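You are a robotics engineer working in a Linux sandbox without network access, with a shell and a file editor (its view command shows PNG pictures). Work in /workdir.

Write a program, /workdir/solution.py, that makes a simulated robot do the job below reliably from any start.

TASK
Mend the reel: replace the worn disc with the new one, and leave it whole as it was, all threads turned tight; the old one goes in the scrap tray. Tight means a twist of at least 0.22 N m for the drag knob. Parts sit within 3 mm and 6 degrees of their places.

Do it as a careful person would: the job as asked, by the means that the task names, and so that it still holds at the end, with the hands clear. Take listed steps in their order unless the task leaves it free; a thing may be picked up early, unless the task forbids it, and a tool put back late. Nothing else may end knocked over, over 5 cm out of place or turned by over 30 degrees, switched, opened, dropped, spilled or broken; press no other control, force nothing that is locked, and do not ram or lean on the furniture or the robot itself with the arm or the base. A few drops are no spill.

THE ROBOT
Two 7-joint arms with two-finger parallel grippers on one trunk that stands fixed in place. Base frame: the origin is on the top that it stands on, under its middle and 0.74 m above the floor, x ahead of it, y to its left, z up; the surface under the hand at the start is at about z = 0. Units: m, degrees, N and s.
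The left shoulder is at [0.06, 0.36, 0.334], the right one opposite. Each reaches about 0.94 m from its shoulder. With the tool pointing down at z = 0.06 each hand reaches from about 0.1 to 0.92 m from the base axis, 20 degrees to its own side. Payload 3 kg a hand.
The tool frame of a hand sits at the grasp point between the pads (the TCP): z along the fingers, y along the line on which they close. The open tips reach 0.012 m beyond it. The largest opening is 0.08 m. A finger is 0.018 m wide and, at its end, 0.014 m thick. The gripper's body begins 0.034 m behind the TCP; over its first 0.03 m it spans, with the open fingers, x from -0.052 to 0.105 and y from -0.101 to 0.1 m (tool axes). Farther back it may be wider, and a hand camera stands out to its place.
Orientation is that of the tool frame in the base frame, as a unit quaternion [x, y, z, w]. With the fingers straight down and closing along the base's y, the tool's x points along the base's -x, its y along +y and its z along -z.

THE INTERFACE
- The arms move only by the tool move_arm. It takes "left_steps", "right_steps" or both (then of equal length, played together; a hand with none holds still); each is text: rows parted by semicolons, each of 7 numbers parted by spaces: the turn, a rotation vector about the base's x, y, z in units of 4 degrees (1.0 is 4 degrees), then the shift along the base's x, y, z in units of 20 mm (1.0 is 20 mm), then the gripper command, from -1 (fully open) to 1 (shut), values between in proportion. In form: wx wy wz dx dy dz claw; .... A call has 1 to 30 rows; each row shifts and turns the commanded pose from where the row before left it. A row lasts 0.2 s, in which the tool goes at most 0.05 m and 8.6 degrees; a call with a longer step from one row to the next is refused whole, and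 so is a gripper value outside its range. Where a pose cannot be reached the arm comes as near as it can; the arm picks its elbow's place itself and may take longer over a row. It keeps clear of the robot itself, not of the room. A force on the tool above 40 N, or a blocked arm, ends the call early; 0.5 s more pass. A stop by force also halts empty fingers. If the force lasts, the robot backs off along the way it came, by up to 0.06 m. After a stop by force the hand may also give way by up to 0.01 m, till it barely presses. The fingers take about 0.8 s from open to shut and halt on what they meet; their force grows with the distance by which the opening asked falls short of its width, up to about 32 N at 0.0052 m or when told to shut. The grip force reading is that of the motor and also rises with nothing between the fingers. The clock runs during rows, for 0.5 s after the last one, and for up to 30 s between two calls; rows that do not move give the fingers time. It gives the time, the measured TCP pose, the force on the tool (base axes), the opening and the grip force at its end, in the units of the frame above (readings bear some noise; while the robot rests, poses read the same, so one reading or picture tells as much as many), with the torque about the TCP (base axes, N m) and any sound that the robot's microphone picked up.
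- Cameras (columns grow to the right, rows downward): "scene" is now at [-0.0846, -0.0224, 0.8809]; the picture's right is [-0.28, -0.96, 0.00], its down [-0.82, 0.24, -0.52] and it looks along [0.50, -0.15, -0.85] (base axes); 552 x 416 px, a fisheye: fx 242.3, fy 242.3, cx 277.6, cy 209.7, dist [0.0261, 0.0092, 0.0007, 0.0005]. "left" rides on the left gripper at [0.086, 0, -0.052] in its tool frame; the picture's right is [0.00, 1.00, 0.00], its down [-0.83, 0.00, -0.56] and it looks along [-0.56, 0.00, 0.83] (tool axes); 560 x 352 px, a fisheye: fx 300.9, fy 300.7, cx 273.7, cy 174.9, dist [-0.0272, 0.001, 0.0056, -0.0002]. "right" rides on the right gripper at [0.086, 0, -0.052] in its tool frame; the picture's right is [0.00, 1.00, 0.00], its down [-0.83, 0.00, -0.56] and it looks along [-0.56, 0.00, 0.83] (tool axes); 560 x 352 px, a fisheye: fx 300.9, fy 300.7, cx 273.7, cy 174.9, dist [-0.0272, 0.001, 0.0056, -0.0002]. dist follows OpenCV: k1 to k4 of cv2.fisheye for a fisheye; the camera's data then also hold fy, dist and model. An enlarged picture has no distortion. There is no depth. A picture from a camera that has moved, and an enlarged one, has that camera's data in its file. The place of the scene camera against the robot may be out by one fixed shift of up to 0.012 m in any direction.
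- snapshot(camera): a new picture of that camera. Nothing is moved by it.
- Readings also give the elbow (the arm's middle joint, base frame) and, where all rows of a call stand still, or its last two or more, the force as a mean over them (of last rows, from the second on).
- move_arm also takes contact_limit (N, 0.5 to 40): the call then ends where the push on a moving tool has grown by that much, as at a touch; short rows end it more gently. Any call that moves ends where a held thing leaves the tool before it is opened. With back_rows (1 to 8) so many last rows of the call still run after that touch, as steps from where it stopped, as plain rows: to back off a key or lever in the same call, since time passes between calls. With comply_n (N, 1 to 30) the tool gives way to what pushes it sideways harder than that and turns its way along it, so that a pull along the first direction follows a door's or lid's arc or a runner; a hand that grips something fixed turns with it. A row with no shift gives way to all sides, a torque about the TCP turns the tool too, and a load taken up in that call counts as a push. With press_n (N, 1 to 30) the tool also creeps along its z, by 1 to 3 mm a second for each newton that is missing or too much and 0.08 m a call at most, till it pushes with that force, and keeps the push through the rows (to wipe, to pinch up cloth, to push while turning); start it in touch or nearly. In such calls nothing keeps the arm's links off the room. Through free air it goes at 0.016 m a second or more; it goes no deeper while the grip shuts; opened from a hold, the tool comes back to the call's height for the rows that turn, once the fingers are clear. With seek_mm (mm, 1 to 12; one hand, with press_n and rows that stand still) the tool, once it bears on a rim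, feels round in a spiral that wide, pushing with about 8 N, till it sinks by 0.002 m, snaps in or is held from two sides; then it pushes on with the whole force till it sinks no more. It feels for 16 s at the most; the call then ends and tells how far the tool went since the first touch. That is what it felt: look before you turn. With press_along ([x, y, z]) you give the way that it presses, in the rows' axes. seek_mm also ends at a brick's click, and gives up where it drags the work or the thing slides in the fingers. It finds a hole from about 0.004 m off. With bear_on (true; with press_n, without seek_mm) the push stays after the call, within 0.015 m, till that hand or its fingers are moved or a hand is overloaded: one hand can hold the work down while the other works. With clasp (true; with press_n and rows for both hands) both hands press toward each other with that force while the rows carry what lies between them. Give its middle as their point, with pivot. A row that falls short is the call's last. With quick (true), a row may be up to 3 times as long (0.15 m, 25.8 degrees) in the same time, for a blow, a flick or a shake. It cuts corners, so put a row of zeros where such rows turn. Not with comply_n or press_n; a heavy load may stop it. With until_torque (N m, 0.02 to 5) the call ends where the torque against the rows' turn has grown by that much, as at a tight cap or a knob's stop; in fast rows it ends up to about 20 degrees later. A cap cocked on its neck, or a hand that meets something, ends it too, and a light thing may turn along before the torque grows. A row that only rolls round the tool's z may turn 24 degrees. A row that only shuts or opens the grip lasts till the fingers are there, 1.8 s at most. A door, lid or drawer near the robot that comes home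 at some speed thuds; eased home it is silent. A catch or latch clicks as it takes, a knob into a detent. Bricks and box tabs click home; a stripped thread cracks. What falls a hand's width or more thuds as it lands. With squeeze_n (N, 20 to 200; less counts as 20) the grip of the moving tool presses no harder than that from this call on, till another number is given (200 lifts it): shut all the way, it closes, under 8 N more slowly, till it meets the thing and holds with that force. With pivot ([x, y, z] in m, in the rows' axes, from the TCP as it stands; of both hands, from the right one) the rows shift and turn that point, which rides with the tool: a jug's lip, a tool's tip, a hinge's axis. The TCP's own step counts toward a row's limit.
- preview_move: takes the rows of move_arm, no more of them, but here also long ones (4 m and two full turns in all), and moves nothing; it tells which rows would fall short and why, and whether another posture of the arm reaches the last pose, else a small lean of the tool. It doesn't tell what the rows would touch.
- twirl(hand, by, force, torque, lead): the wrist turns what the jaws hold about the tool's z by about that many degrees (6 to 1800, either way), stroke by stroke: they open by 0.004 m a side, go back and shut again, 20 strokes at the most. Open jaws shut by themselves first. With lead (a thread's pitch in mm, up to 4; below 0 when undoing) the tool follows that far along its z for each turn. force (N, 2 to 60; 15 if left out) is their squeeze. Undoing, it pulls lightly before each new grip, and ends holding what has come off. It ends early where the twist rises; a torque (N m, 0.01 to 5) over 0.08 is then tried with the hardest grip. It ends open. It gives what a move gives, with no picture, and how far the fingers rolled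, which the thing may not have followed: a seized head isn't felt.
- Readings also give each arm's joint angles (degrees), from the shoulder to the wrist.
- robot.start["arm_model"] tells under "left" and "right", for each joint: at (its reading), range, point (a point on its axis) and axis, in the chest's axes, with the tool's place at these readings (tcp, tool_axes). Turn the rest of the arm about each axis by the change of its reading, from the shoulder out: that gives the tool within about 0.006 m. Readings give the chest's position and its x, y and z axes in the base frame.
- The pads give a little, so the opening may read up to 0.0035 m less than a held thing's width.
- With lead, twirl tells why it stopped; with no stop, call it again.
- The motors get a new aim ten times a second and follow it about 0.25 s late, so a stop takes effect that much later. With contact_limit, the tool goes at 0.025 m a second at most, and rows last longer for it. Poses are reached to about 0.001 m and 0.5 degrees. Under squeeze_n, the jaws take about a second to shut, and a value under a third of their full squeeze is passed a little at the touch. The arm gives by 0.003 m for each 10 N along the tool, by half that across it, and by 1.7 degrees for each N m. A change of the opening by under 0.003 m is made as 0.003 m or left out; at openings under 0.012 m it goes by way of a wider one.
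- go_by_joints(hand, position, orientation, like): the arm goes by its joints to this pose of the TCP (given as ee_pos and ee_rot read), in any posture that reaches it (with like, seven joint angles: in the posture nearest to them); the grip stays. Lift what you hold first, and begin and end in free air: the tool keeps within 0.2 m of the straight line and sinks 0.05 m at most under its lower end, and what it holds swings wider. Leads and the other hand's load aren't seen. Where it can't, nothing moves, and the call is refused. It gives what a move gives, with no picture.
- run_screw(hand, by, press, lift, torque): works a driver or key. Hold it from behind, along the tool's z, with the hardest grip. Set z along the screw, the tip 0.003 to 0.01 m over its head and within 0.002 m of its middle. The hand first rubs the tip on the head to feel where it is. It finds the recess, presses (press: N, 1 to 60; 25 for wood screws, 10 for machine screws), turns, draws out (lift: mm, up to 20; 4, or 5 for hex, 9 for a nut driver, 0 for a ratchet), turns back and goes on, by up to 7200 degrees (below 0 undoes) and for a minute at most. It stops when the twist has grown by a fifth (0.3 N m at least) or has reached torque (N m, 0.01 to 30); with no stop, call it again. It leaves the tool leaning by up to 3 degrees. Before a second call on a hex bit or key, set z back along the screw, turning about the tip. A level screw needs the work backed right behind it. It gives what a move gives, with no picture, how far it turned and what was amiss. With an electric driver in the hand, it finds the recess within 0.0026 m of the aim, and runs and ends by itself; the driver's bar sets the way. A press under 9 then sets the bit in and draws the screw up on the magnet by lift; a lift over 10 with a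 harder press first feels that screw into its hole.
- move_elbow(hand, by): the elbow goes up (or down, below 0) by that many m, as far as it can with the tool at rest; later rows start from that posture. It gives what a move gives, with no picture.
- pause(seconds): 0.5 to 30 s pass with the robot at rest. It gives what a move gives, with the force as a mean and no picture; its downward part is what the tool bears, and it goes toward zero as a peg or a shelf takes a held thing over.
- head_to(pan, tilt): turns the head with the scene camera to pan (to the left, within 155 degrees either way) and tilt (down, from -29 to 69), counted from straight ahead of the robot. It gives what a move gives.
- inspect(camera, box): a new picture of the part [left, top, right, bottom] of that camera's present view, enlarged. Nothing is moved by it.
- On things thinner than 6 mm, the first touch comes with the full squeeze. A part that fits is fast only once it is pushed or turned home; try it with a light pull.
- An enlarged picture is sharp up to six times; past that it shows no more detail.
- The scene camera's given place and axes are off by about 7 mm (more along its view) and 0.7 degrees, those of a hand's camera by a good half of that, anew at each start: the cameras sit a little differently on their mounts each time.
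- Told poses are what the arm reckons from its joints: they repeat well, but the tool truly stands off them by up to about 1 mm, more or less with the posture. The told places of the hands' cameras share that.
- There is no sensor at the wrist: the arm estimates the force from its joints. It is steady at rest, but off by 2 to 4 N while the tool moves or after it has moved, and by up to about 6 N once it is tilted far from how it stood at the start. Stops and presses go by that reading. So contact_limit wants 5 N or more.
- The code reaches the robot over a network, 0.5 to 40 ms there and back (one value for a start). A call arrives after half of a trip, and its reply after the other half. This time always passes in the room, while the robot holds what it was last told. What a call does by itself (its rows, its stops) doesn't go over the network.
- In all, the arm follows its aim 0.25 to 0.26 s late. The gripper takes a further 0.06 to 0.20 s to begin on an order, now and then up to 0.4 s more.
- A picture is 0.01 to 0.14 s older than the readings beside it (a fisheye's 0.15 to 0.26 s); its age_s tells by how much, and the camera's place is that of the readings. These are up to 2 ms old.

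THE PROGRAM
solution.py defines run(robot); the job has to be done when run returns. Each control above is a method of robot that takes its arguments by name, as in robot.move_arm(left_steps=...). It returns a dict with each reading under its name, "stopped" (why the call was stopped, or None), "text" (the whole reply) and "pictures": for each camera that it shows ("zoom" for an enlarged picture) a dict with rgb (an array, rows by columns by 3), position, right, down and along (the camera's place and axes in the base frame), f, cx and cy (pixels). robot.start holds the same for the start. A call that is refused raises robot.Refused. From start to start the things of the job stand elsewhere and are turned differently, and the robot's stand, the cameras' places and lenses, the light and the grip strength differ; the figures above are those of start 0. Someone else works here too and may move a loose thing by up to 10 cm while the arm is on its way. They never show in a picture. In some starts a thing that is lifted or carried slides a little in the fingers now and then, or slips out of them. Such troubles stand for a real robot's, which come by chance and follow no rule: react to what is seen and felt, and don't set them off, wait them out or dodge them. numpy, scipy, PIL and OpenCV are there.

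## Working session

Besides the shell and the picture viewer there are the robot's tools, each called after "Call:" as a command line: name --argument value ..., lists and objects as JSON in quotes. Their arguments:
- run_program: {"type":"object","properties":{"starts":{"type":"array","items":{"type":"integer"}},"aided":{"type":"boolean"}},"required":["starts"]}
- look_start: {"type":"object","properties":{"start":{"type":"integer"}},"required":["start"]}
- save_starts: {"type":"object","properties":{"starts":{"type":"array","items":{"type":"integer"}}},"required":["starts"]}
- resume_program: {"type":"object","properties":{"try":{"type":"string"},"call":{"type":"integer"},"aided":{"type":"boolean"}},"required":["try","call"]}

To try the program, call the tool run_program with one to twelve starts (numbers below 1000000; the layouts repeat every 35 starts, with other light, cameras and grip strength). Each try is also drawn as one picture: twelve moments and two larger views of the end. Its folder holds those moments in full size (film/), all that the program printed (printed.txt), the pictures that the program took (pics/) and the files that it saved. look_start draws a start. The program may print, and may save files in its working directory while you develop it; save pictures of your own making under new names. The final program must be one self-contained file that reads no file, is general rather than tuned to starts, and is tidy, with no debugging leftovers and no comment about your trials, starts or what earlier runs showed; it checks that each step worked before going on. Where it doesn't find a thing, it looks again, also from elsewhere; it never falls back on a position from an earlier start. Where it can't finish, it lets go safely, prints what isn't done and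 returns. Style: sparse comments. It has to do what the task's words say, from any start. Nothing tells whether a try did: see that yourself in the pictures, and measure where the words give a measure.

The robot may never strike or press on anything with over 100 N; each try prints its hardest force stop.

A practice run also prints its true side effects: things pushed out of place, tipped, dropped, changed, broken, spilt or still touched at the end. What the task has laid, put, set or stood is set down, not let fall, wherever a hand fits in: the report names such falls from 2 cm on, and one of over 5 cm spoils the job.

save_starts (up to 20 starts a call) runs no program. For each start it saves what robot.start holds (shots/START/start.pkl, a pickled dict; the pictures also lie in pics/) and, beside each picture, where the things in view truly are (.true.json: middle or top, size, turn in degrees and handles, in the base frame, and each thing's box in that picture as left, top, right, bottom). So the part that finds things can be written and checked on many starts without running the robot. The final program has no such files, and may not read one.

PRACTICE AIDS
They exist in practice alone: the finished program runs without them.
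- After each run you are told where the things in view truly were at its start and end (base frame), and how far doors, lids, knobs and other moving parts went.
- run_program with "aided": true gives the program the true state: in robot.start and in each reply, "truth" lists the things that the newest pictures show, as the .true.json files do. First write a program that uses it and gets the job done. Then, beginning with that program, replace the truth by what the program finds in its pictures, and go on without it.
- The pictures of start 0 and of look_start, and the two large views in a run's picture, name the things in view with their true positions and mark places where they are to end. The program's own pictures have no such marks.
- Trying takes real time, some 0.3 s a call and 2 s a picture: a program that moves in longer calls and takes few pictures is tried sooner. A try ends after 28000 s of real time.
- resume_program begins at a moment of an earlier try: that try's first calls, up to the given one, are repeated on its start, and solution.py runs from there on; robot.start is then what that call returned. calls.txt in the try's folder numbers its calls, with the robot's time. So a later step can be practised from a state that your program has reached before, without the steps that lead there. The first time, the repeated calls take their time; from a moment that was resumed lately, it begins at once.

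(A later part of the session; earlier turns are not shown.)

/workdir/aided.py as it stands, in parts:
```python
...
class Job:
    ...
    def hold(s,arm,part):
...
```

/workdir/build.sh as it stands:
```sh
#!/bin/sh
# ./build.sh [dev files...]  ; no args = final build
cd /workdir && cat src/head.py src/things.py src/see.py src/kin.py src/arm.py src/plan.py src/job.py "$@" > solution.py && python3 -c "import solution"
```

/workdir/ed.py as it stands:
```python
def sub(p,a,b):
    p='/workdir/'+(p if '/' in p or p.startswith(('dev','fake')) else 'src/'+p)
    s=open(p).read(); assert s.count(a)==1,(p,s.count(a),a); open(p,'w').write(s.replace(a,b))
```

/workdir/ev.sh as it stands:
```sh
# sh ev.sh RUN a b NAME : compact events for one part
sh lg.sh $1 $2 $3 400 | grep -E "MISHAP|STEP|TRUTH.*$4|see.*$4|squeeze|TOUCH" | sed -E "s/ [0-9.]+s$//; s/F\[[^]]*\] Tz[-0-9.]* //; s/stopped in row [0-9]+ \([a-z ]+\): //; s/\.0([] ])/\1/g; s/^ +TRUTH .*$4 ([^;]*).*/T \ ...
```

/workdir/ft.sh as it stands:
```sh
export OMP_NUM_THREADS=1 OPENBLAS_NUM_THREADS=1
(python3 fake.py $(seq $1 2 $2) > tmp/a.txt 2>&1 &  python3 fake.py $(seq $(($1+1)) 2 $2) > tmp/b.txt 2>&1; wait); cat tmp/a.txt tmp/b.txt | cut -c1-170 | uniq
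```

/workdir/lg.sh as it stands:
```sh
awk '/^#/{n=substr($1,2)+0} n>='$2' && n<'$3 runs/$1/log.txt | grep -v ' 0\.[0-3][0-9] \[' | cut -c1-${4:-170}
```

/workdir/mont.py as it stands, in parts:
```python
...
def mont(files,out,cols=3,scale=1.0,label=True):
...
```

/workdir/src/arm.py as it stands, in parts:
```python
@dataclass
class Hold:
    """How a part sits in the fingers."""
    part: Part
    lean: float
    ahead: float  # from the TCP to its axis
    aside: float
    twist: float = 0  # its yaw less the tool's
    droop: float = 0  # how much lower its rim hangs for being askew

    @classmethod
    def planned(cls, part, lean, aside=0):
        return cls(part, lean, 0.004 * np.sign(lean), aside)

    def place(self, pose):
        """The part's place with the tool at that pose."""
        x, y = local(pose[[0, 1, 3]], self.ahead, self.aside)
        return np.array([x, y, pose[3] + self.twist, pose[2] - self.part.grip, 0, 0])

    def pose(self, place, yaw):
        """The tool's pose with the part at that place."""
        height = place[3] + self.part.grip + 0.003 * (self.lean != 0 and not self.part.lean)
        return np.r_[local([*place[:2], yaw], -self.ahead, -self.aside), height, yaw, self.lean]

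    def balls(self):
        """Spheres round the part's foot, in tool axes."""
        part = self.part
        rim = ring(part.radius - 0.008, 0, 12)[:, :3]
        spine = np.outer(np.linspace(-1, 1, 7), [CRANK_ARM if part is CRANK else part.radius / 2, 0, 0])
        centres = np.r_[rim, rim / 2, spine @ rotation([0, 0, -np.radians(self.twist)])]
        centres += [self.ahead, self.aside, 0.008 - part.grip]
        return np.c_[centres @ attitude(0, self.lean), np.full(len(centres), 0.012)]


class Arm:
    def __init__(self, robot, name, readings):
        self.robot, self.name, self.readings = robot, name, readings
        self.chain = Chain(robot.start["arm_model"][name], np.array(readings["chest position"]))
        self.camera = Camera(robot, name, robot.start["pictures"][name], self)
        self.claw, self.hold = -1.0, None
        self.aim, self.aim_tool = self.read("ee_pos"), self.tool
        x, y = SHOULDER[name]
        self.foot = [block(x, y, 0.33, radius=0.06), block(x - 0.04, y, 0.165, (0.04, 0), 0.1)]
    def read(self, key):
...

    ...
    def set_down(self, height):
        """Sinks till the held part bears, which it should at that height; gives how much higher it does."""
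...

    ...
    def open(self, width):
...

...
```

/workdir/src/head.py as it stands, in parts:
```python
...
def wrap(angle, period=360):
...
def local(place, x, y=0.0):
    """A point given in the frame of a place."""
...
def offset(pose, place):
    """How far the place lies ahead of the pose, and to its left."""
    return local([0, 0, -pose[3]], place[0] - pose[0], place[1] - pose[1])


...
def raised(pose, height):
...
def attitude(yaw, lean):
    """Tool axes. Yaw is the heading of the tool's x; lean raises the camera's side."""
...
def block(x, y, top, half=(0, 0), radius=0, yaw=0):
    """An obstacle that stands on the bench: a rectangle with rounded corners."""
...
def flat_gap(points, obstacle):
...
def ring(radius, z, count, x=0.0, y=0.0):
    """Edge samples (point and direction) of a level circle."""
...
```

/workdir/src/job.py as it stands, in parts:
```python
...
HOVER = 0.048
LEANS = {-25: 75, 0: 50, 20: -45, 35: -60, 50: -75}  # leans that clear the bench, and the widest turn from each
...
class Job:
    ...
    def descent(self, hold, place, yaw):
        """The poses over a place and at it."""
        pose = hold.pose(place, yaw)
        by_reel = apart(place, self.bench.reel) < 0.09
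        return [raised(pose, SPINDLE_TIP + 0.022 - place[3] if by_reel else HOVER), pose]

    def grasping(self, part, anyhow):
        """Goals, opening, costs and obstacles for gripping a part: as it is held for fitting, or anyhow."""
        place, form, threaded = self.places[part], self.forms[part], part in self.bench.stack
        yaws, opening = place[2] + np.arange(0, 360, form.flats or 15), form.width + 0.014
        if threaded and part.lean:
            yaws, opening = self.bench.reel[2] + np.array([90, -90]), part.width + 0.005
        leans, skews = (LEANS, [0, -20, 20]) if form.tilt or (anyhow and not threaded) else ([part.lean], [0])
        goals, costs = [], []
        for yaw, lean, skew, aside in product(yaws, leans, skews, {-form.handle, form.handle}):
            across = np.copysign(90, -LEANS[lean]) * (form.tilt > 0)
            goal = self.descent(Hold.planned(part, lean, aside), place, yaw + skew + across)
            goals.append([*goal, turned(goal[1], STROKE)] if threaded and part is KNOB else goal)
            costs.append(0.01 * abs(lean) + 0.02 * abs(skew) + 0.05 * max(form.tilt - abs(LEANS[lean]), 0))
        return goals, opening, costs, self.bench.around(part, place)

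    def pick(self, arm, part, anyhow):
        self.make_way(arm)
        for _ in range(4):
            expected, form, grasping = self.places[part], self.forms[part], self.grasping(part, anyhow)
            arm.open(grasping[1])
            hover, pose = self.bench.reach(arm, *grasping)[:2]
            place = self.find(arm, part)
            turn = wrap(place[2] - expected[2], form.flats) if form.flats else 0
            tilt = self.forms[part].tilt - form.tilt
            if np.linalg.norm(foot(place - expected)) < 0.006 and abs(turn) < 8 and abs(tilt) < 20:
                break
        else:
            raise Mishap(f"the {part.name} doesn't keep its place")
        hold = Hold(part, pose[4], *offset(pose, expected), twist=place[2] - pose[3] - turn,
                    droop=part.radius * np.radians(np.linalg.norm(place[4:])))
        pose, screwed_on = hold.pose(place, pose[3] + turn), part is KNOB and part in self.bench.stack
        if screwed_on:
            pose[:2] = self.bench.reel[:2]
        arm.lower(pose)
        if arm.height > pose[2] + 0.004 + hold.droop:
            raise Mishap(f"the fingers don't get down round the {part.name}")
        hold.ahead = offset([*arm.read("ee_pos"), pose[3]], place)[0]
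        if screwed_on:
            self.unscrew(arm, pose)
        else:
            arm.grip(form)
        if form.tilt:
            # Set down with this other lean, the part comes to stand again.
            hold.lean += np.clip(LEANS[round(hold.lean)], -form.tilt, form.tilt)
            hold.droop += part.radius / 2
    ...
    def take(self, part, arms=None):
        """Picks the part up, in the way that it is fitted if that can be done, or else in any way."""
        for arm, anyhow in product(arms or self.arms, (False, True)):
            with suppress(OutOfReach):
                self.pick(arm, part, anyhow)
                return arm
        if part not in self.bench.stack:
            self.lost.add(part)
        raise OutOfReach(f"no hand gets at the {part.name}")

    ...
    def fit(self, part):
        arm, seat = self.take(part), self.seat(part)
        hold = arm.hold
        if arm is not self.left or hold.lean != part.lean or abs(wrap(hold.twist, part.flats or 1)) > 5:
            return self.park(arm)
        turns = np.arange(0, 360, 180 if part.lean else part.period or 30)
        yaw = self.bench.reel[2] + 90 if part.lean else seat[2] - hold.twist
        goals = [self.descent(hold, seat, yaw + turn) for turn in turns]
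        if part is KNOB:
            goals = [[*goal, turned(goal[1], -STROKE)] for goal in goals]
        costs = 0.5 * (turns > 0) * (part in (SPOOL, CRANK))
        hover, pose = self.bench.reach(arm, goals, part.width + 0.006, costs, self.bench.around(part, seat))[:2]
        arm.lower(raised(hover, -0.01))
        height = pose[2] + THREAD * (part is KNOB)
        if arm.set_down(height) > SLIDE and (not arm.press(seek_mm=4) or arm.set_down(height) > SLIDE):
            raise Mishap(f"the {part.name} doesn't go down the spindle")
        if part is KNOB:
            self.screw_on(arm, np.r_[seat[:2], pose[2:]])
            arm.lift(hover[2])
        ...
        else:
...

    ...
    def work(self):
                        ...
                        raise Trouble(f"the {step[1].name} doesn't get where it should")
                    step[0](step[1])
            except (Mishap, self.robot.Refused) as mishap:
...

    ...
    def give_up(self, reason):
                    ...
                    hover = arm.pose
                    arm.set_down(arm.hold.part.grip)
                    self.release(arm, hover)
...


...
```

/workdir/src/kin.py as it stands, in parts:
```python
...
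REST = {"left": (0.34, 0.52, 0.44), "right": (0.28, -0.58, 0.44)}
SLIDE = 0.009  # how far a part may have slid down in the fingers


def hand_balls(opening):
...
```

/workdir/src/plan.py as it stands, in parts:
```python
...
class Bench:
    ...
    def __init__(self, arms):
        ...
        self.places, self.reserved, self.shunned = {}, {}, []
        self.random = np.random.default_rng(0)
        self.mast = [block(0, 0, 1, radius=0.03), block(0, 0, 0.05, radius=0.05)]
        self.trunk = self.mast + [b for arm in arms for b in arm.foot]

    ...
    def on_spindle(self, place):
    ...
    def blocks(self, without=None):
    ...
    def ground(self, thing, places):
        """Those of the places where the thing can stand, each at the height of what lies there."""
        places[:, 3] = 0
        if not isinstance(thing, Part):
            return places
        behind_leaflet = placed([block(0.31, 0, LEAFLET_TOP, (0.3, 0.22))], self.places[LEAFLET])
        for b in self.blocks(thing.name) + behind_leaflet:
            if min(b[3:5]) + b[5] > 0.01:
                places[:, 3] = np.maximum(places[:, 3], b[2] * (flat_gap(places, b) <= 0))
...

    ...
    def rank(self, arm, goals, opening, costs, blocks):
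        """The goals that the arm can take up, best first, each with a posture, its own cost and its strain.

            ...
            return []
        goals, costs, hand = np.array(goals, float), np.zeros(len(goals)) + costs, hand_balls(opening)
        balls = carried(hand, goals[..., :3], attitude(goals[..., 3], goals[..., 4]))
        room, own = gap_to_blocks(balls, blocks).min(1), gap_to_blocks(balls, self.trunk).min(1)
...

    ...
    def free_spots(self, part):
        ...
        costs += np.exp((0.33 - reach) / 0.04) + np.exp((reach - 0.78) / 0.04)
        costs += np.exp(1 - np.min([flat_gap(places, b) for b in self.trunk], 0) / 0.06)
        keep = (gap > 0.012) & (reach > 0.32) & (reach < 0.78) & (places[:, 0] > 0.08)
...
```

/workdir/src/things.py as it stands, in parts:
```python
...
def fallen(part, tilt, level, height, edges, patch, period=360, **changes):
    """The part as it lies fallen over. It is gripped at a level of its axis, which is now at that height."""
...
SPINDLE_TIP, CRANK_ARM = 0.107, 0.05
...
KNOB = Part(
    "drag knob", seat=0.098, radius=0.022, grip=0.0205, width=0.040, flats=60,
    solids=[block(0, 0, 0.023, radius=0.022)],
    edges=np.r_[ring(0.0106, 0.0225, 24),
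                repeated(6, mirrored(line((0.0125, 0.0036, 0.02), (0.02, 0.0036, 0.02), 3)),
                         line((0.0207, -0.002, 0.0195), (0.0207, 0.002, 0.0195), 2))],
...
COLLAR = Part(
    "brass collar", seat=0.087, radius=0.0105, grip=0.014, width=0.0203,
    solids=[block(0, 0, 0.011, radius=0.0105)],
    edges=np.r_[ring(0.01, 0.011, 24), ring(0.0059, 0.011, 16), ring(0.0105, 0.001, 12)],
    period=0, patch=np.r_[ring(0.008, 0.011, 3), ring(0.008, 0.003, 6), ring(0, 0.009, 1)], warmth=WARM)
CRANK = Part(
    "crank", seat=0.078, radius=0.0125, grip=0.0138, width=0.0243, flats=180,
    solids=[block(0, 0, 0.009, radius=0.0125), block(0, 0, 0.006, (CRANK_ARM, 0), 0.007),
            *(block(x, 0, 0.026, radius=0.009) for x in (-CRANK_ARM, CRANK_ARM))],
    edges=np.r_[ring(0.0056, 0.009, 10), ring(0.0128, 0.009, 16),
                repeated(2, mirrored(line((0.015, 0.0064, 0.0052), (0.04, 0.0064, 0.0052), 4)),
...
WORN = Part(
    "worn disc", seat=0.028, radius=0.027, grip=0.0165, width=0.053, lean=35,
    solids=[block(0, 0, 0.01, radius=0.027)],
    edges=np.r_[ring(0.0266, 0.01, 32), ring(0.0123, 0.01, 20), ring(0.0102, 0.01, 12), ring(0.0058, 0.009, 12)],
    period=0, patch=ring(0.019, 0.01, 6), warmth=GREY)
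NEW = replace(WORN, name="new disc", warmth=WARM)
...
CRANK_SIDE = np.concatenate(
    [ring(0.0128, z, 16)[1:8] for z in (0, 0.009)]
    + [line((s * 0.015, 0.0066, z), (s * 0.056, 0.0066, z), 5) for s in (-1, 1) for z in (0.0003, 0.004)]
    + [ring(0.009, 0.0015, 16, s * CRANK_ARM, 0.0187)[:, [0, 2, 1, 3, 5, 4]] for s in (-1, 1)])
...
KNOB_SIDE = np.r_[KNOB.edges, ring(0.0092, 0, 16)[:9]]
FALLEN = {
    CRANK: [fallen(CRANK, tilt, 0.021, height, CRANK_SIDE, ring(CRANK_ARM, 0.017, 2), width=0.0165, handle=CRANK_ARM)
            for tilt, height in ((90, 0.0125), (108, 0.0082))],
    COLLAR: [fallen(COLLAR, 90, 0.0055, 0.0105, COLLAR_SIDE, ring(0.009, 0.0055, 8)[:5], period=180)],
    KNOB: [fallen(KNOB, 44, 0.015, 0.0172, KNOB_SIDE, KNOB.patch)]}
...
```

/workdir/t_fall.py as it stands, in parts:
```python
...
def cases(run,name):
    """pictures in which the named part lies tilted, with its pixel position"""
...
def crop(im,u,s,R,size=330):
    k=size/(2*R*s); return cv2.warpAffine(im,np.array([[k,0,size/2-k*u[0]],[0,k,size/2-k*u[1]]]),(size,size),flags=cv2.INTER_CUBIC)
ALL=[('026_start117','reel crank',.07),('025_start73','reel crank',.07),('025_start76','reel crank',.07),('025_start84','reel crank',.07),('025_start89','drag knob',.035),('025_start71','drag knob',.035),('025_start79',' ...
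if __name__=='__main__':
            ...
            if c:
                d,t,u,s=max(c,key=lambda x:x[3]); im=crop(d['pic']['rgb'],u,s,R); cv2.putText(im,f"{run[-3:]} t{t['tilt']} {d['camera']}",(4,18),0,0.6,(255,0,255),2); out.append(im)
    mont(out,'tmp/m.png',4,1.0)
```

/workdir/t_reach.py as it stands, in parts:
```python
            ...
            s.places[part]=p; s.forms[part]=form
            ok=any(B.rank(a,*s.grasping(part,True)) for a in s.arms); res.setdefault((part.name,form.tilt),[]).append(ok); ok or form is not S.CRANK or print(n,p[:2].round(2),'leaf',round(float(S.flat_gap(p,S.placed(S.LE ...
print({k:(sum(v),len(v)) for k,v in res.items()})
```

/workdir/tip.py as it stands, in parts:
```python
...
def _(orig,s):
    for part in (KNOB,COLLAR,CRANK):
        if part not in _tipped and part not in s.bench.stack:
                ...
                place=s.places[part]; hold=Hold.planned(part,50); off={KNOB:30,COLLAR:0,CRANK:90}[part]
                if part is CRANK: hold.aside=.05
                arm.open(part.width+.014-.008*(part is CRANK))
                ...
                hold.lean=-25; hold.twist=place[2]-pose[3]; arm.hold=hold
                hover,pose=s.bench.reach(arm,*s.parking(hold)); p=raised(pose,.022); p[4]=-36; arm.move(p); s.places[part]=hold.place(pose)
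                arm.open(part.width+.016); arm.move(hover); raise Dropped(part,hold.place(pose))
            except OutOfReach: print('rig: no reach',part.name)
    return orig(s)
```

View /workdir/tmp/m.png

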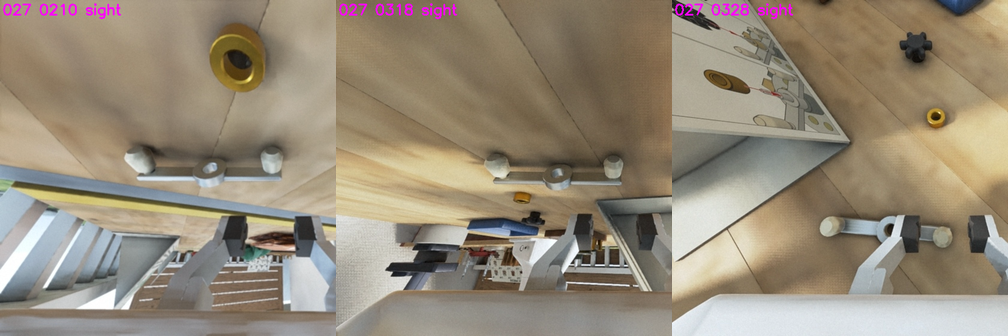

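```bash
cd /workdir && grep -o "reel crank \[[^]]*\] y[-0-9]*" runs/027_start142/log.txt | tail -3; cat > tmp/e3.py <<'E'
import sys; sys.path.insert(0,'/workdir')
from ed import sub
s=open('/workdir/src/arm.py').read()
s='''@dataclass
class Hold:
    """How a part sits in the fingers."""
    part: Part
    lean: float
    offset: np.ndarray  # from the TCP to its foot: ahead, to the left and up
    twist: float = 0  # its yaw less the tool's
    droop: float = 0  # how much lower its rim hangs for being askew

    @classmethod
    def planned(cls, part, lean):
        return cls(part, lean, np.array([0.004 * np.sign(lean), 0, -max(part.grip, LEANING_GRIP * (lean != 0))]))

    def place(self, pose):
        """The part's place with the tool at that pose."""
        return np.r_[local(pose[[0, 1, 3]], *self.offset[:2]), pose[3] + self.twist, pose[2] + self.offset[2], 0, 0]

    def pose(self, place, yaw):
        """The tool's pose with the part at that place."""
        return np.r_[local([*place[:2], yaw], *-self.offset[:2]), place[3] - self.offset[2], yaw, self.lean]

    def balls(self):
        """Spheres round the part's foot, in tool axes."""
        rim = ring(self.part.radius - 0.008, 0, 12)[:, :3]
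        end = local([0, 0, self.twist], CRANK_ARM if self.part is CRANK else self.part.radius / 2)
        centres = np.r_[rim, rim / 2, np.outer(np.linspace(-1, 1, 7), [*end, 0])] + self.offset + [0, 0, 0.008]
        return np.c_[centres @ attitude(0, self.lean), np.full(len(centres), 0.012)]

    def fit_for_spindle(self):
        square = abs(wrap(self.twist, self.part.flats or 1)) < 5
        return square and self.lean == self.part.lean and np.hypot(*self.offset[:2]) < 0.01


'''+s[s.index('class Arm:'):]
open('/workdir/src/arm.py','w').write(s)
sub('kin.py','''SLIDE = 0.009  # how far a part may have slid down in the fingers
''','''SLIDE = 0.009  # how far a part may have slid down in the fingers
LEANING_GRIP = 0.0165  # the least height of a leaning tool
''')
sub('things.py','''FALLEN = {
    CRANK: [fallen(CRANK, tilt, 0.021, height, CRANK_SIDE, ring(CRANK_ARM, 0.017, 2), width=0.0165, handle=CRANK_ARM)
            for tilt, height in ((90, 0.0125), (108, 0.0082))],
''','''CRANK_BY_HANDLE = replace(CRANK, grip=0.019, width=0.016, flats=0, handle=CRANK_ARM)
FALLEN = {
    CRANK: [fallen(CRANK_BY_HANDLE, tilt, 0.018, height, CRANK_SIDE, ring(CRANK_ARM, 0.017, 2), grip=0.014)
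            for tilt, height in ((90, 0.0125), (108, 0.0091))],
''')
sub('job.py','''        place, form, threaded = self.places[part], self.forms[part], part in self.bench.stack
''','''        place, form, threaded = self.places[part], self.form_to_grip(part, anyhow), part in self.bench.stack
''')
sub('job.py','''    def grasping(self, part, anyhow):''','''    def form_to_grip(self, part, anyhow):
        return CRANK_BY_HANDLE if anyhow and self.forms[part] is CRANK else self.forms[part]

    def grasping(self, part, anyhow):''')
sub('job.py','if form.tilt or (anyhow and not threaded) else','if anyhow else')
sub('job.py','''        for yaw, lean, skew, aside in product(''','''        for yaw, lean, skew, out in product(''')
sub('job.py','''self.descent(Hold.planned(part, lean, aside), place, yaw + skew + across)''','''self.descent(Hold.planned(form, lean), np.r_[local(place, out), place[2:]], yaw + skew + across)''')
sub('job.py','''0.01 * abs(lean) + 0.02 * abs(skew) + 0.05 * max(form.tilt - abs(LEANS[lean]), 0))''','''(max(lean, -3 * lean) + 2 * abs(skew) + 5 * max(form.tilt - abs(LEANS[lean]), 0)) / 100)''')
sub('job.py','''            expected, form, grasping = self.places[part], self.forms[part], self.grasping(part, anyhow)
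''','''            expected, form, grasping = self.places[part], self.form_to_grip(part, anyhow), self.grasping(part, anyhow)
''')
sub('job.py','''        hold = Hold(part, pose[4], *offset(pose, expected), twist''','''        hold = Hold(part, pose[4], offset(pose, expected), twist''')
sub('job.py','hold.ahead = offset(','hold.offset[0] = offset(')
sub('head.py','''    """How far the place lies ahead of the pose, and to its left."""
    return local([0, 0, -pose[3]], place[0] - pose[0], place[1] - pose[1])''','''    """How far the place lies ahead of the pose, to its left and above it."""
    return np.r_[local([0, 0, -pose[3]], place[0] - pose[0], place[1] - pose[1]), place[3] - pose[2]]''')
sub('job.py','''        for arm, anyhow in product(arms or self.arms, (False, True)):
''','''        loose = part not in self.bench.stack
        for arm, anyhow in product(arms or self.arms, (False, True) if loose else (False,)):
''')
sub('job.py','''        if part not in self.bench.stack:
            self.lost.add(part)''','''        if loose:
            self.lost.add(part)''')
sub('job.py','(LEANS, [0, -20, 20]) if anyhow else','(LEANS, [0, -20, 20]) if anyhow or form.tilt else')
sub('job.py','''hold.lean != part.lean or abs(wrap(hold.twist, part.flats or 1)) > 5:''','''not hold.fit_for_spindle():''')
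sub('job.py','''        return [raised(pose, SPINDLE_TIP + 0.022 - place[3] if by_reel else HOVER), pose]''','''        return [raised(pose, SPINDLE_TIP + 0.022 - place[3] if by_reel else HOVER * (1 + (hold.lean < 0))), pose]''')
sub('job.py','arm.set_down(arm.hold.part.grip)','arm.set_down(-arm.hold.offset[2])')
sub('plan.py','''        for b in self.blocks(thing.name) + behind_leaflet:
''','''        hubs = [block(*place[:2], SPINDLE_TIP, radius=0.022) for part, place in self.places.items()
                if thing.name == COLLAR.name and part in (NEW, WORN) and not self.on_spindle(place)]
        for b in self.blocks(thing.name) + behind_leaflet + hubs:
''')
sub('plan.py','''        """Those of the places where the thing can stand, each at the height of what lies there."""''',
'''        """Those of the places where the thing can stand, each at the height of what lies there.

        The collar isn't looked for on a loose disc, whose hub looks much the same.
        """''')
sub('plan.py','''        self.random = np.random.default_rng(0)
''','''        self.random = np.random.default_rng(0)
        self.whim = 0  # how much chance has a say in the choice of goals, so that a failing step is varied
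''')
sub('plan.py','''        goals, costs, hand = np.array(goals, float), np.zeros(len(goals)) + costs, hand_balls(opening)
''','''        goals, hand = np.array(goals, float), hand_balls(opening)
        costs = costs + self.whim * self.random.random(len(goals))
''')
sub('job.py','''                    step[0](step[1])''','''                    self.bench.whim = max(self.tries[step] - 2, 0)
                    step[0](step[1])''')
sub('./tip.py','hold.aside=.05','hold.offset[1]=.05')
sub('./tip.py','(KNOB,COLLAR,CRANK):','(COLLAR,CRANK,KNOB):')
sub('./tip.py','p=raised(pose,.022); p[4]=-36;','p=raised(pose,{CRANK:.006,COLLAR:0,KNOB:.001}[part]); p[4]={CRANK:-30,COLLAR:-25,KNOB:3}[part];')
sub('./tip.py',"print('rig: no reach',part.name)","pass")
sub('./t_reach.py',"ok=any(B.rank(a,*s.grasping(part,True)) for a in s.arms)","ok=any(B.rank(a,*s.grasping(part,h)) for a in s.arms for h in (False,True))")
E
python3 tmp/e3.py; grep -n "0.018, height\|0.021, height" src/things.py; ./build.sh dev.py; export OMP_NUM_THREADS=1; (python3 t_reach.py 0 >tmp/a1.txt & python3 t_reach.py 1 > tmp/a2.txt; wait); cat tmp/a[12].txt
```

```text
reel crank [0.12, -0.137, 0.013] y-44
reel crank [0.1, -0.179, 0.013] y-43
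reel crank [0.079, -0.221, 0.013] y-42
84:    CRANK: [fallen(CRANK_BY_HANDLE, tilt, 0.018, height, CRANK_SIDE, ring(CRANK_ARM, 0.017, 2), grip=0.014)
{('crank', 0): (60, 60), ('crank', 90): (53, 60), ('brass collar', 90): (45, 60), ('drag knob', 44): (36, 60)}
1 [ 0.1  -0.26] leaf 0.37 r 0.23 | {('crank', 0): (59, 60), ('crank', 90): (53, 60), ('brass collar', 90): (39, 60), ('drag knob', 44): (35, 60)}
```

```bash
cd /workdir && python3 - <<'E'
from ed import sub
sub('plan.py','np.exp(1 - np.min([flat_gap(places, b) for b in self.trunk], 0) / 0.06)','np.exp((0.1 - np.min([flat_gap(places, b) for b in self.trunk], 0)) / 0.06)')
E
./build.sh dev.py; (nohup sh ft.sh 0 19 > tmp/ft.txt 2>&1 &); sleep 15; ./build.sh dev.py tip.py
```

```text
(no output)
```

Call:
run_program --starts '[176,178,181,184,188,117]' --aided true

```text
start 176: the program ran to its end; ended at 1320 s after 565 calls; force stops 0; side effects: none; picture: runs/028_start176/film.png
truly, at the start (base frame, m): new disc middle [0.301, -0.385, 0.005], turned 143.0 degrees; line spool middle [0.32, -0.2, 0.058], turned -90.0 degrees; reel crank middle [0.32, -0.2, 0.091], turned -90.0 degrees; brass collar middle [0.32, -0.2, 0.092], turned -90.0 degrees; drag knob middle [0.32, -0.2, 0.109], turned -90.0 degrees; scrap top [0.214, -0.006, 0.004], turned -91.0 degrees; leaflet middle [0.579, -0.105, 0.133], turned -95.0 degrees
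truly, at the end (base frame, m): new disc middle [0.32, -0.199, 0.033], turned 13.0 degrees; line spool middle [0.32, -0.2, 0.058], turned -90.0 degrees; reel crank middle [0.321, -0.2, 0.091], turned -90.0 degrees; brass collar middle [0.32, -0.2, 0.092], turned -112.0 degrees; drag knob middle [0.32, -0.2, 0.109], turned -50.0 degrees; worn disc middle [0.215, -0.007, 0.009], turned 179.0 degrees; scrap top [0.214, -0.006, 0.004], turned -91.0 degrees
#112 Setback: the drag knob left the fingers.
#146 Setback: the drag knob is not where it was.
#184 Setback: the drag knob is not where it was.
#265 Setback: the brass collar left the fingers.
#297 Setback: the crank left the fingers.
#334 Setback: the crank left the fingers.
The new disc is in, the drag knob is tight and the worn disc lies in the scrap tray.
t 1319.4 cpu 278

start 178: the program ran to its end; ended at 1166 s after 486 calls; force stops 0; side effects: none; picture: runs/028_start178/film.png
truly, at the start (base frame, m): new disc middle [0.263, -0.276, 0.005], turned 101.0 degrees; line spool middle [0.22, -0.1, 0.058], turned -90.0 degrees; reel crank middle [0.22, -0.1, 0.091], turned -90.0 degrees; drag knob middle [0.22, -0.1, 0.109], turned -90.0 degrees; scrap top [0.133, 0.118, 0.004], turned -85.0 degrees; leaflet middle [0.434, -0.16, 0.133], turned -93.0 degrees
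truly, at the end (base frame, m): new disc middle [0.22, -0.1, 0.033], turned 76.0 degrees; line spool middle [0.22, -0.1, 0.058], turned -93.0 degrees; reel crank middle [0.22, -0.1, 0.091], turned 90.0 degrees; brass collar middle [0.22, -0.099, 0.092], turned -68.0 degrees; drag knob middle [0.22, -0.1, 0.109], turned 134.0 degrees; worn disc middle [0.135, 0.119, 0.009], turned 179.0 degrees; scrap top [0.133, 0.118, 0.004], turned -85.0 degrees
#127 Setback: the brass collar left the fingers.
#184 Setback: the crank left the fingers.
#219 Setback: the fingers don't get down round the crank.
#235 Setback: the fingers don't get down round the crank.
#252 Setback: the fingers don't get down round the crank.
#268 Setback: the crank is not where it was.
The new disc is in, the drag knob is tight and the worn disc lies in the scrap tray.
t 1165.7 cpu 178

start 181: the program ran to its end; ended at 882 s after 360 calls; force stops 0; side effects: none; picture: runs/028_start181/film.png
truly, at the start (base frame, m): new disc middle [0.242, -0.196, 0.005], turned 130.0 degrees; line spool middle [0.27, -0.05, 0.058], turned -90.0 degrees; reel crank middle [0.27, -0.05, 0.091], turned -90.0 degrees; brass collar middle [0.27, -0.05, 0.092], turned -90.0 degrees; drag knob middle [0.27, -0.05, 0.109], turned -90.0 degrees; scrap top [0.129, 0.121, 0.004], turned -128.0 degrees; leaflet middle [0.508, -0.026, 0.133], turned -98.0 degrees
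truly, at the end (base frame, m): line spool middle [0.27, -0.05, 0.058], turned -90.0 degrees; reel crank middle [0.27, -0.05, 0.091], turned -90.0 degrees; brass collar middle [0.27, -0.05, 0.092], turned -173.0 degrees; drag knob middle [0.27, -0.05, 0.109], turned 79.0 degrees; worn disc middle [0.129, 0.121, 0.009], turned 161.0 degrees; scrap top [0.129, 0.121, 0.004], turned -128.0 degrees
#126 Setback: the brass collar left the fingers.
#267 Setback: the brass collar left the fingers.
The new disc is in, the drag knob is tight and the worn disc lies in the scrap tray.
t 881.7 cpu 115

start 184: the program ran to its end; ended at 1254 s after 536 calls; force stops 0; side effects: none; picture: runs/028_start184/film.png
truly, at the start (base frame, m): new disc middle [0.302, -0.419, 0.005], turned 123.0 degrees; line spool middle [0.27, -0.15, 0.058], turned -90.0 degrees; reel crank middle [0.27, -0.15, 0.091], turned -90.0 degrees; brass collar middle [0.27, -0.15, 0.092], turned -90.0 degrees; drag knob middle [0.27, -0.15, 0.109], turned -90.0 degrees; scrap top [0.242, 0.05, 0.004], turned -97.0 degrees; leaflet middle [0.514, -0.28, 0.133], turned -93.0 degrees; scrap tray middle [0.242, 0.05, 0.011], turned -97.0 degrees
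truly, at the end (base frame, m): new disc middle [0.27, -0.149, 0.033], turned -15.0 degrees; line spool middle [0.27, -0.15, 0.058], turned -90.0 degrees; reel crank middle [0.27, -0.15, 0.091], turned 90.0 degrees; brass collar middle [0.27, -0.15, 0.092], turned -126.0 degrees; drag knob middle [0.27, -0.15, 0.109], turned -156.0 degrees; worn disc middle [0.245, 0.05, 0.009], turned 173.0 degrees; scrap top [0.242, 0.05, 0.004], turned -97.0 degrees
#131 Setback: the drag knob left the fingers.
#220 Setback: the brass collar left the fingers.
#269 Setback: the crank left the fingers.
The new disc is in, the drag knob is tight and the worn disc lies in the scrap tray.
t 1253.6 cpu 238

start 188: the program ran to its end; ended at 1173 s after 472 calls; force stops 0; side effects: none; picture: runs/028_start188/film.png
truly, at the start (base frame, m): new disc middle [0.273, -0.346, 0.005], turned -172.0 degrees; line spool middle [0.32, -0.2, 0.058], turned -90.0 degrees; reel crank middle [0.32, -0.2, 0.091], turned -90.0 degrees; brass collar middle [0.32, -0.2, 0.092], turned -90.0 degrees; drag knob middle [0.32, -0.2, 0.109], turned -90.0 degrees; scrap top [0.264, 0.033, 0.004], turned -81.0 degrees; leaflet middle [0.562, -0.218, 0.133], turned -102.0 degrees
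truly, at the end (base frame, m): new disc middle [0.321, -0.2, 0.033], turned 68.0 degrees; line spool middle [0.32, -0.199, 0.058], turned -90.0 degrees; reel crank middle [0.32, -0.2, 0.091], turned 90.0 degrees; brass collar middle [0.32, -0.2, 0.092], turned 136.0 degrees; drag knob middle [0.32, -0.2, 0.109], turned -105.0 degrees; worn disc middle [0.268, 0.033, 0.009], turned -171.0 degrees; scrap top [0.264, 0.033, 0.004], turned -81.0 degrees
#115 Setback: the drag knob left the fingers.
#190 Setback: the brass collar left the fingers.
#239 Setback: the crank left the fingers.
#256 Setback: the fingers don't get down round the crank.
The new disc is in, the drag knob is tight and the worn disc lies in the scrap tray.
t 1173.0 cpu 210

start 117: the program ran to its end; ended at 598 s after 250 calls; force stops 0; side effects: none; picture: runs/028_start117/film.png
truly, at the start (base frame, m): new disc middle [0.232, -0.284, 0.005], turned -54.0 degrees; line spool middle [0.22, -0.1, 0.058], turned -90.0 degrees; reel crank middle [0.22, -0.1, 0.091], turned -90.0 degrees; brass collar middle [0.22, -0.1, 0.092], turned -90.0 degrees; drag knob middle [0.22, -0.1, 0.109], turned -90.0 degrees; scrap top [0.108, 0.152, 0.004], turned -60.0 degrees; leaflet middle [0.487, 0.009, 0.133], turned -95.0 degrees
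truly, at the end (base frame, m): new disc middle [0.232, -0.284, 0.005], turned -54.0 degrees; line spool middle [0.22, -0.1, 0.058], turned -90.0 degrees; reel crank middle [0.22, -0.1, 0.091], turned -90.0 degrees; brass collar middle [0.22, -0.1, 0.093], turned -90.0 degrees; drag knob middle [0.246, 0.074, 0.012], turned 76.0 degrees; scrap top [0.108, 0.152, 0.004], turned -60.0 degrees
#97 Setback: the drag knob left the fingers.
Stopped, as the drag knob is nowhere to be seen. Not done: fitting the new disc, fitting the drag knob, scrapping the worn disc.
t 598.2 cpu 136
```

```bash
cd /workdir; cat tmp/ft.txt | cut -c1-80 | grep -v "ok.*top 0\.[0-9]* $"; sh lg.sh 028_start117 93 98 200; sh lg.sh 028_start178 215 219 200 | cut -c1-160;  sh lg.sh 028_start178 233 235 200 | cut -c1-160; sh lg.sh 028_start188 254 256 160; sh ev.sh 028_start178 269 300 crank | tail -6
```

```text
4 ok 66 501 gbj 1 0 carry 3.9 top 0.20 l:pick:0
16 ok 140 485 gbj 0 0 carry 3.5 top 0.17 l:pick:0
5 ok 67 462 gbj 0 0 carry 2.8 top 0.17 l:pick:0
7 ok 80 457 gbj 0 0 carry 3.5 top 0.17 l:pick:0
#93 mo l 2r t184 [0.2203 -0.0998 0.1304] [149.7 -0] F[1.1 -0.5 0.9] Tz-0.02 o0.0396 g29.6 
      TRUTH drag knob [0.22, -0.1, 0.12] y151.0 t0
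#94 mo l 2r contact=12 t185 [0.2202 -0.0996 0.1335] [149.7 -0] F[1.3 -1.2 0.4] Tz-0.16 o0.0396 g29.7 
      TRUTH drag knob [0.22, -0.1, 0.124] y151.0 t0
#95 mo l* 5r contact=12 t186 [0.2203 -0.0995 0.1493] [149.7 -0] F[1.6 0.7 0.1] Tz-0.07 o0.0396 g30.1 
      TRUTH drag knob [0.22, -0.1, 0.139] y151.0 t0
      TRUTH drag knob [0.22, -0.099, 0.139] y151.0 t0
#97 mo l* 27r t192 [0.2751 -0.0303 0.1492] [159.6 -0] F[0.2 -0.6 0.7] Tz-0.01 o0.0104 g0.0 heard: thud | stopped in row 11 (left hand): the held thing left the tool
      TRUTH drag knob [0.212, 0.019, 0.02] y-109.0 t57
>> MISHAP the drag knob left the fingers
#215 mo l 2r t481 [0.4813 0.3417 0.1493] [60.0 -0] F[1.0 1.1 0.1] Tz-0.09 o0.03 g0.0 
#217 mo l 23r t489 [0.4162 0.2557 0.1126] [-59.9 -25] F[0.1 1.6 -0.3] Tz-0.04 o0.03 g0.1 
>> see p0218 left crank@90 0.49 [0.4565 0.2857 0.0] [-327.0 0.0 0.0] err [2.5 -4.3 0.0] 0.2s
>> see p0218 left crank@108 0.40 [0.4549 0.288 0.0] [-330.0 0.0 0.0] err [0.9 -2.0 0.0] 0.2s
#233 mo l 2r t524 [0.4434 0.2501 0.0639] [118.0 35] F[0.0 0.8 -0.6] Tz-0.18 o0.03 g0.0 
>> see p0234 left crank@108 0.51 [0.4004 0.2262 0.0] [-333.0 0.0 0.0] err [2.4 -3.8 5.0] 0.4s
see p0275 scene crank@108 0.59 [0.3962 0.2299 0] [-330 0 0] err [-1.8 -1.1 5] <0.45 0.59
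see p0276 scene crank@108 0.59 [0.3962 0.23 0] [-330 0 0] err [-1.8 -1 5] <0.45 0.59
STEP ('take' 'spool')
#286 mo l 3r squeeze=30 t646 [0.2209 -0.1005 0.0789] [14.4 0] o0.0321 g28.3 
#291 mo l* 30r contact=6 t668 [0.4651 0.1639 0.0408] [106.1 0] o0.0321 g28.1 TOUCH
STEP ('scrap' 'worn disc')
```

```bash
cd /workdir && f() { sh ev.sh "$@" | grep -v "scene.* 0\.[0-3][0-9] \[" | cut -c1-130; echo; }; f 028_start176 111 225 knob | grep -v scene | head -22; f 028_start184 130 185 knob | tail -9; f 028_start184 219 242 collar|tail -7;  f 028_start176 320 336 crank | tail -5
```

```text
T [0.419, 0.138, 0.014] y-129 t45
MISHAP the knob left the fingers
see p0140 left knob 0.75 [0.419 0.1333 -0.0014] [-312 -15 16] err [0 -4.7 11.6] <0.52 0.75 0.66
STEP ('clear' 'knob')
MISHAP the knob is not where it was
see p0178 left knob 0.74 [0.4204 0.1338 -0.0003] [-312 -16 14] err [1.4 -4.2 12.7] <0.53 0.74 0.69
STEP ('clear' 'knob')
MISHAP the knob is not where it was
see p0225 left knob 0.75 [0.4216 0.1353 0.0035] [-12 -15 20] err [2.6 -2.7 16.5] <0.75 0.70
STEP ('clear' 'knob')

MISHAP the knob left the fingers
see p0181 left knob@44 0.54 [0.498 0.1844 0] [136 0 0] err [3 1.4 8] <0.43 0.49 0.54
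STEP ('clear' 'knob')
see p0185 left knob@44 0.69 [0.4974 0.1848 0] [135 0 0] err [2.4 1.8 8] <0.40 0.67 0.69

see p0228 scene collar@90 0.72 [0.3334 -0.0152 0] [-600 0 0] err [2.4 0.8 4] <0.45 0.50 0.72
STEP ('clear' 'collar')
see p0234 left collar@90 0.76 [0.3327 -0.0151 0] [-601 0 0] err [1.7 0.9 4] <0.43 0.50 0.76
#236 mo l 3r squeeze=30 t508 [0.3365 -0.0138 0.0168] [28.6 -25] o0.0188 g31.3 
T [0.332, 0.049, 0.058] y156 t15
#241 mo l* 30r contact=6 t528 [0.3388 0.0486 0.0148] [179.8 50] o0.0188 g30.9 TOUCH

see p0323 left crank 0.64 [0.4896 0.2202 -0.0005] [451 0 1] err [0.6 0.2 -0.5] <0.63 0.64
#328 mo l 3r squeeze=30 t726 [0.4864 0.1702 0.0216] [1 50] o0.0148 g32.4 
T [0.45, 0.21, 0.012] y-14 t90
MISHAP the crank left the fingers
```

```bash
cd /workdir && for r in 178 188; do grep -B2 "MISHAP the fingers don" runs/028_start$r/log.txt | cut -c1-170 | grep -v -e '^--' -e MISHAP; done; grep -A2 "squeeze.* o0.01[3-7]" runs/028_start1{78,84,88}/log.txt | grep -v "^--" | cut -d: -f2- | grep squeeze | cut -c1-130; grep -o "drag knob \[[^]]*\] y[-0-9.]* t[0-9]*" runs/028_start117/log.txt | tail -1; python3 - <<'E'
from t_fall import *
out=[]
for run in ('028_start117','027_start148','027_start145','025_start73'):
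    C=list(cases(run,'drag knob')); C=[c for c in C if c[1]['centre']==C[-1][1]['centre']]
    for d,t,u,s in [c for c in C if c[0]['camera']=='scene'][-1:]+sorted([c for c in C if c[0]['camera']!='scene'],key=lambda c:-c[3])[:4 if '148' in run else 2]:
        im=crop(d['pic']['rgb'],u,s,.032,220); cv2.putText(im,f"{run[-3:]} t{t['tilt']} {d['camera']}",(4,18),0,0.5,(255,0,255),1); out.append(im)
mont(out,'tmp/m.png',7,1.0)
E
```

```text
#219 mo l 27r contact=8 t494 [0.4167 0.2552 0.0414] [-56.8 -25] F[1.4 1.9 0.0] Tz-0.15 o0.03 g0.1 stopped in row 22 (left hand): TOUCH
      TRUTH reel crank [0.398, 0.23, 0.01] y27.0 t108
#235 mo l 15r contact=8 t529 [0.4474 0.246 0.0245] [117.0 35] F[0.3 2.2 -1.5] Tz-0.12 o0.03 g0.1 stopped in row 14 (left hand): TOUCH
      TRUTH reel crank [0.398, 0.231, 0.011] y28.0 t108
#252 mo l 27r contact=8 t566 [0.4427 0.2511 0.0287] [-60.9 -25] F[-0.2 1.4 0.3] Tz-0.17 o0.03 g0.3 stopped in row 25 (left hand): TOUCH
      TRUTH reel crank [0.398, 0.231, 0.011] y29.0 t106
#256 mo l 27r contact=8 t625 [0.5871 0.2274 0.0267] [172.6 -25] F[2.4 4.4 1.5] Tz-0.27 o0.0296 g0.0 stopped in row 26 (left hand): TOUCH
      TRUTH reel crank [0.583, 0.179, 0.013] y-98.0 t90
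#177 mo l 3r squeeze=30 t409 [0.4139 0.2678 0.0211] [-89.2 50] F[1.3 1.1 0.2] Tz-0.29 o0.015 g27.6 
#373 mo l 3r squeeze=30 t878 [0.4461 0.2458 0.0168] [-62.1 -25] F[0.6 0.1 -0.3] Tz-0.16 o0.015 g27.7 
#262 mo l 3r squeeze=30 t580 [0.4053 0.0599 0.0212] [-179.3 50] F[-1.2 0.0 3.0] Tz-0.14 o0.0148 g31.0 
#306 mo l 3r squeeze=30 t672 [0.3889 0.0772 0.0177] [164.1 50] F[-0.4 0.0 4.2] Tz-0.2 o0.0152 g31.2 
#233 mo l 3r squeeze=30 t573 [0.5211 0.1824 0.0216] [-90.6 50] F[0.3 3.3 -0.7] Tz-0.19 o0.0151 g27.4 
#277 mo l 3r squeeze=30 t669 [0.5788 0.2302 0.0178] [173.1 -25] F[0.5 2.6 1.6] Tz-0.14 o0.0153 g24.6 
drag knob [0.246, 0.074, 0.012] y76.0 t180
```

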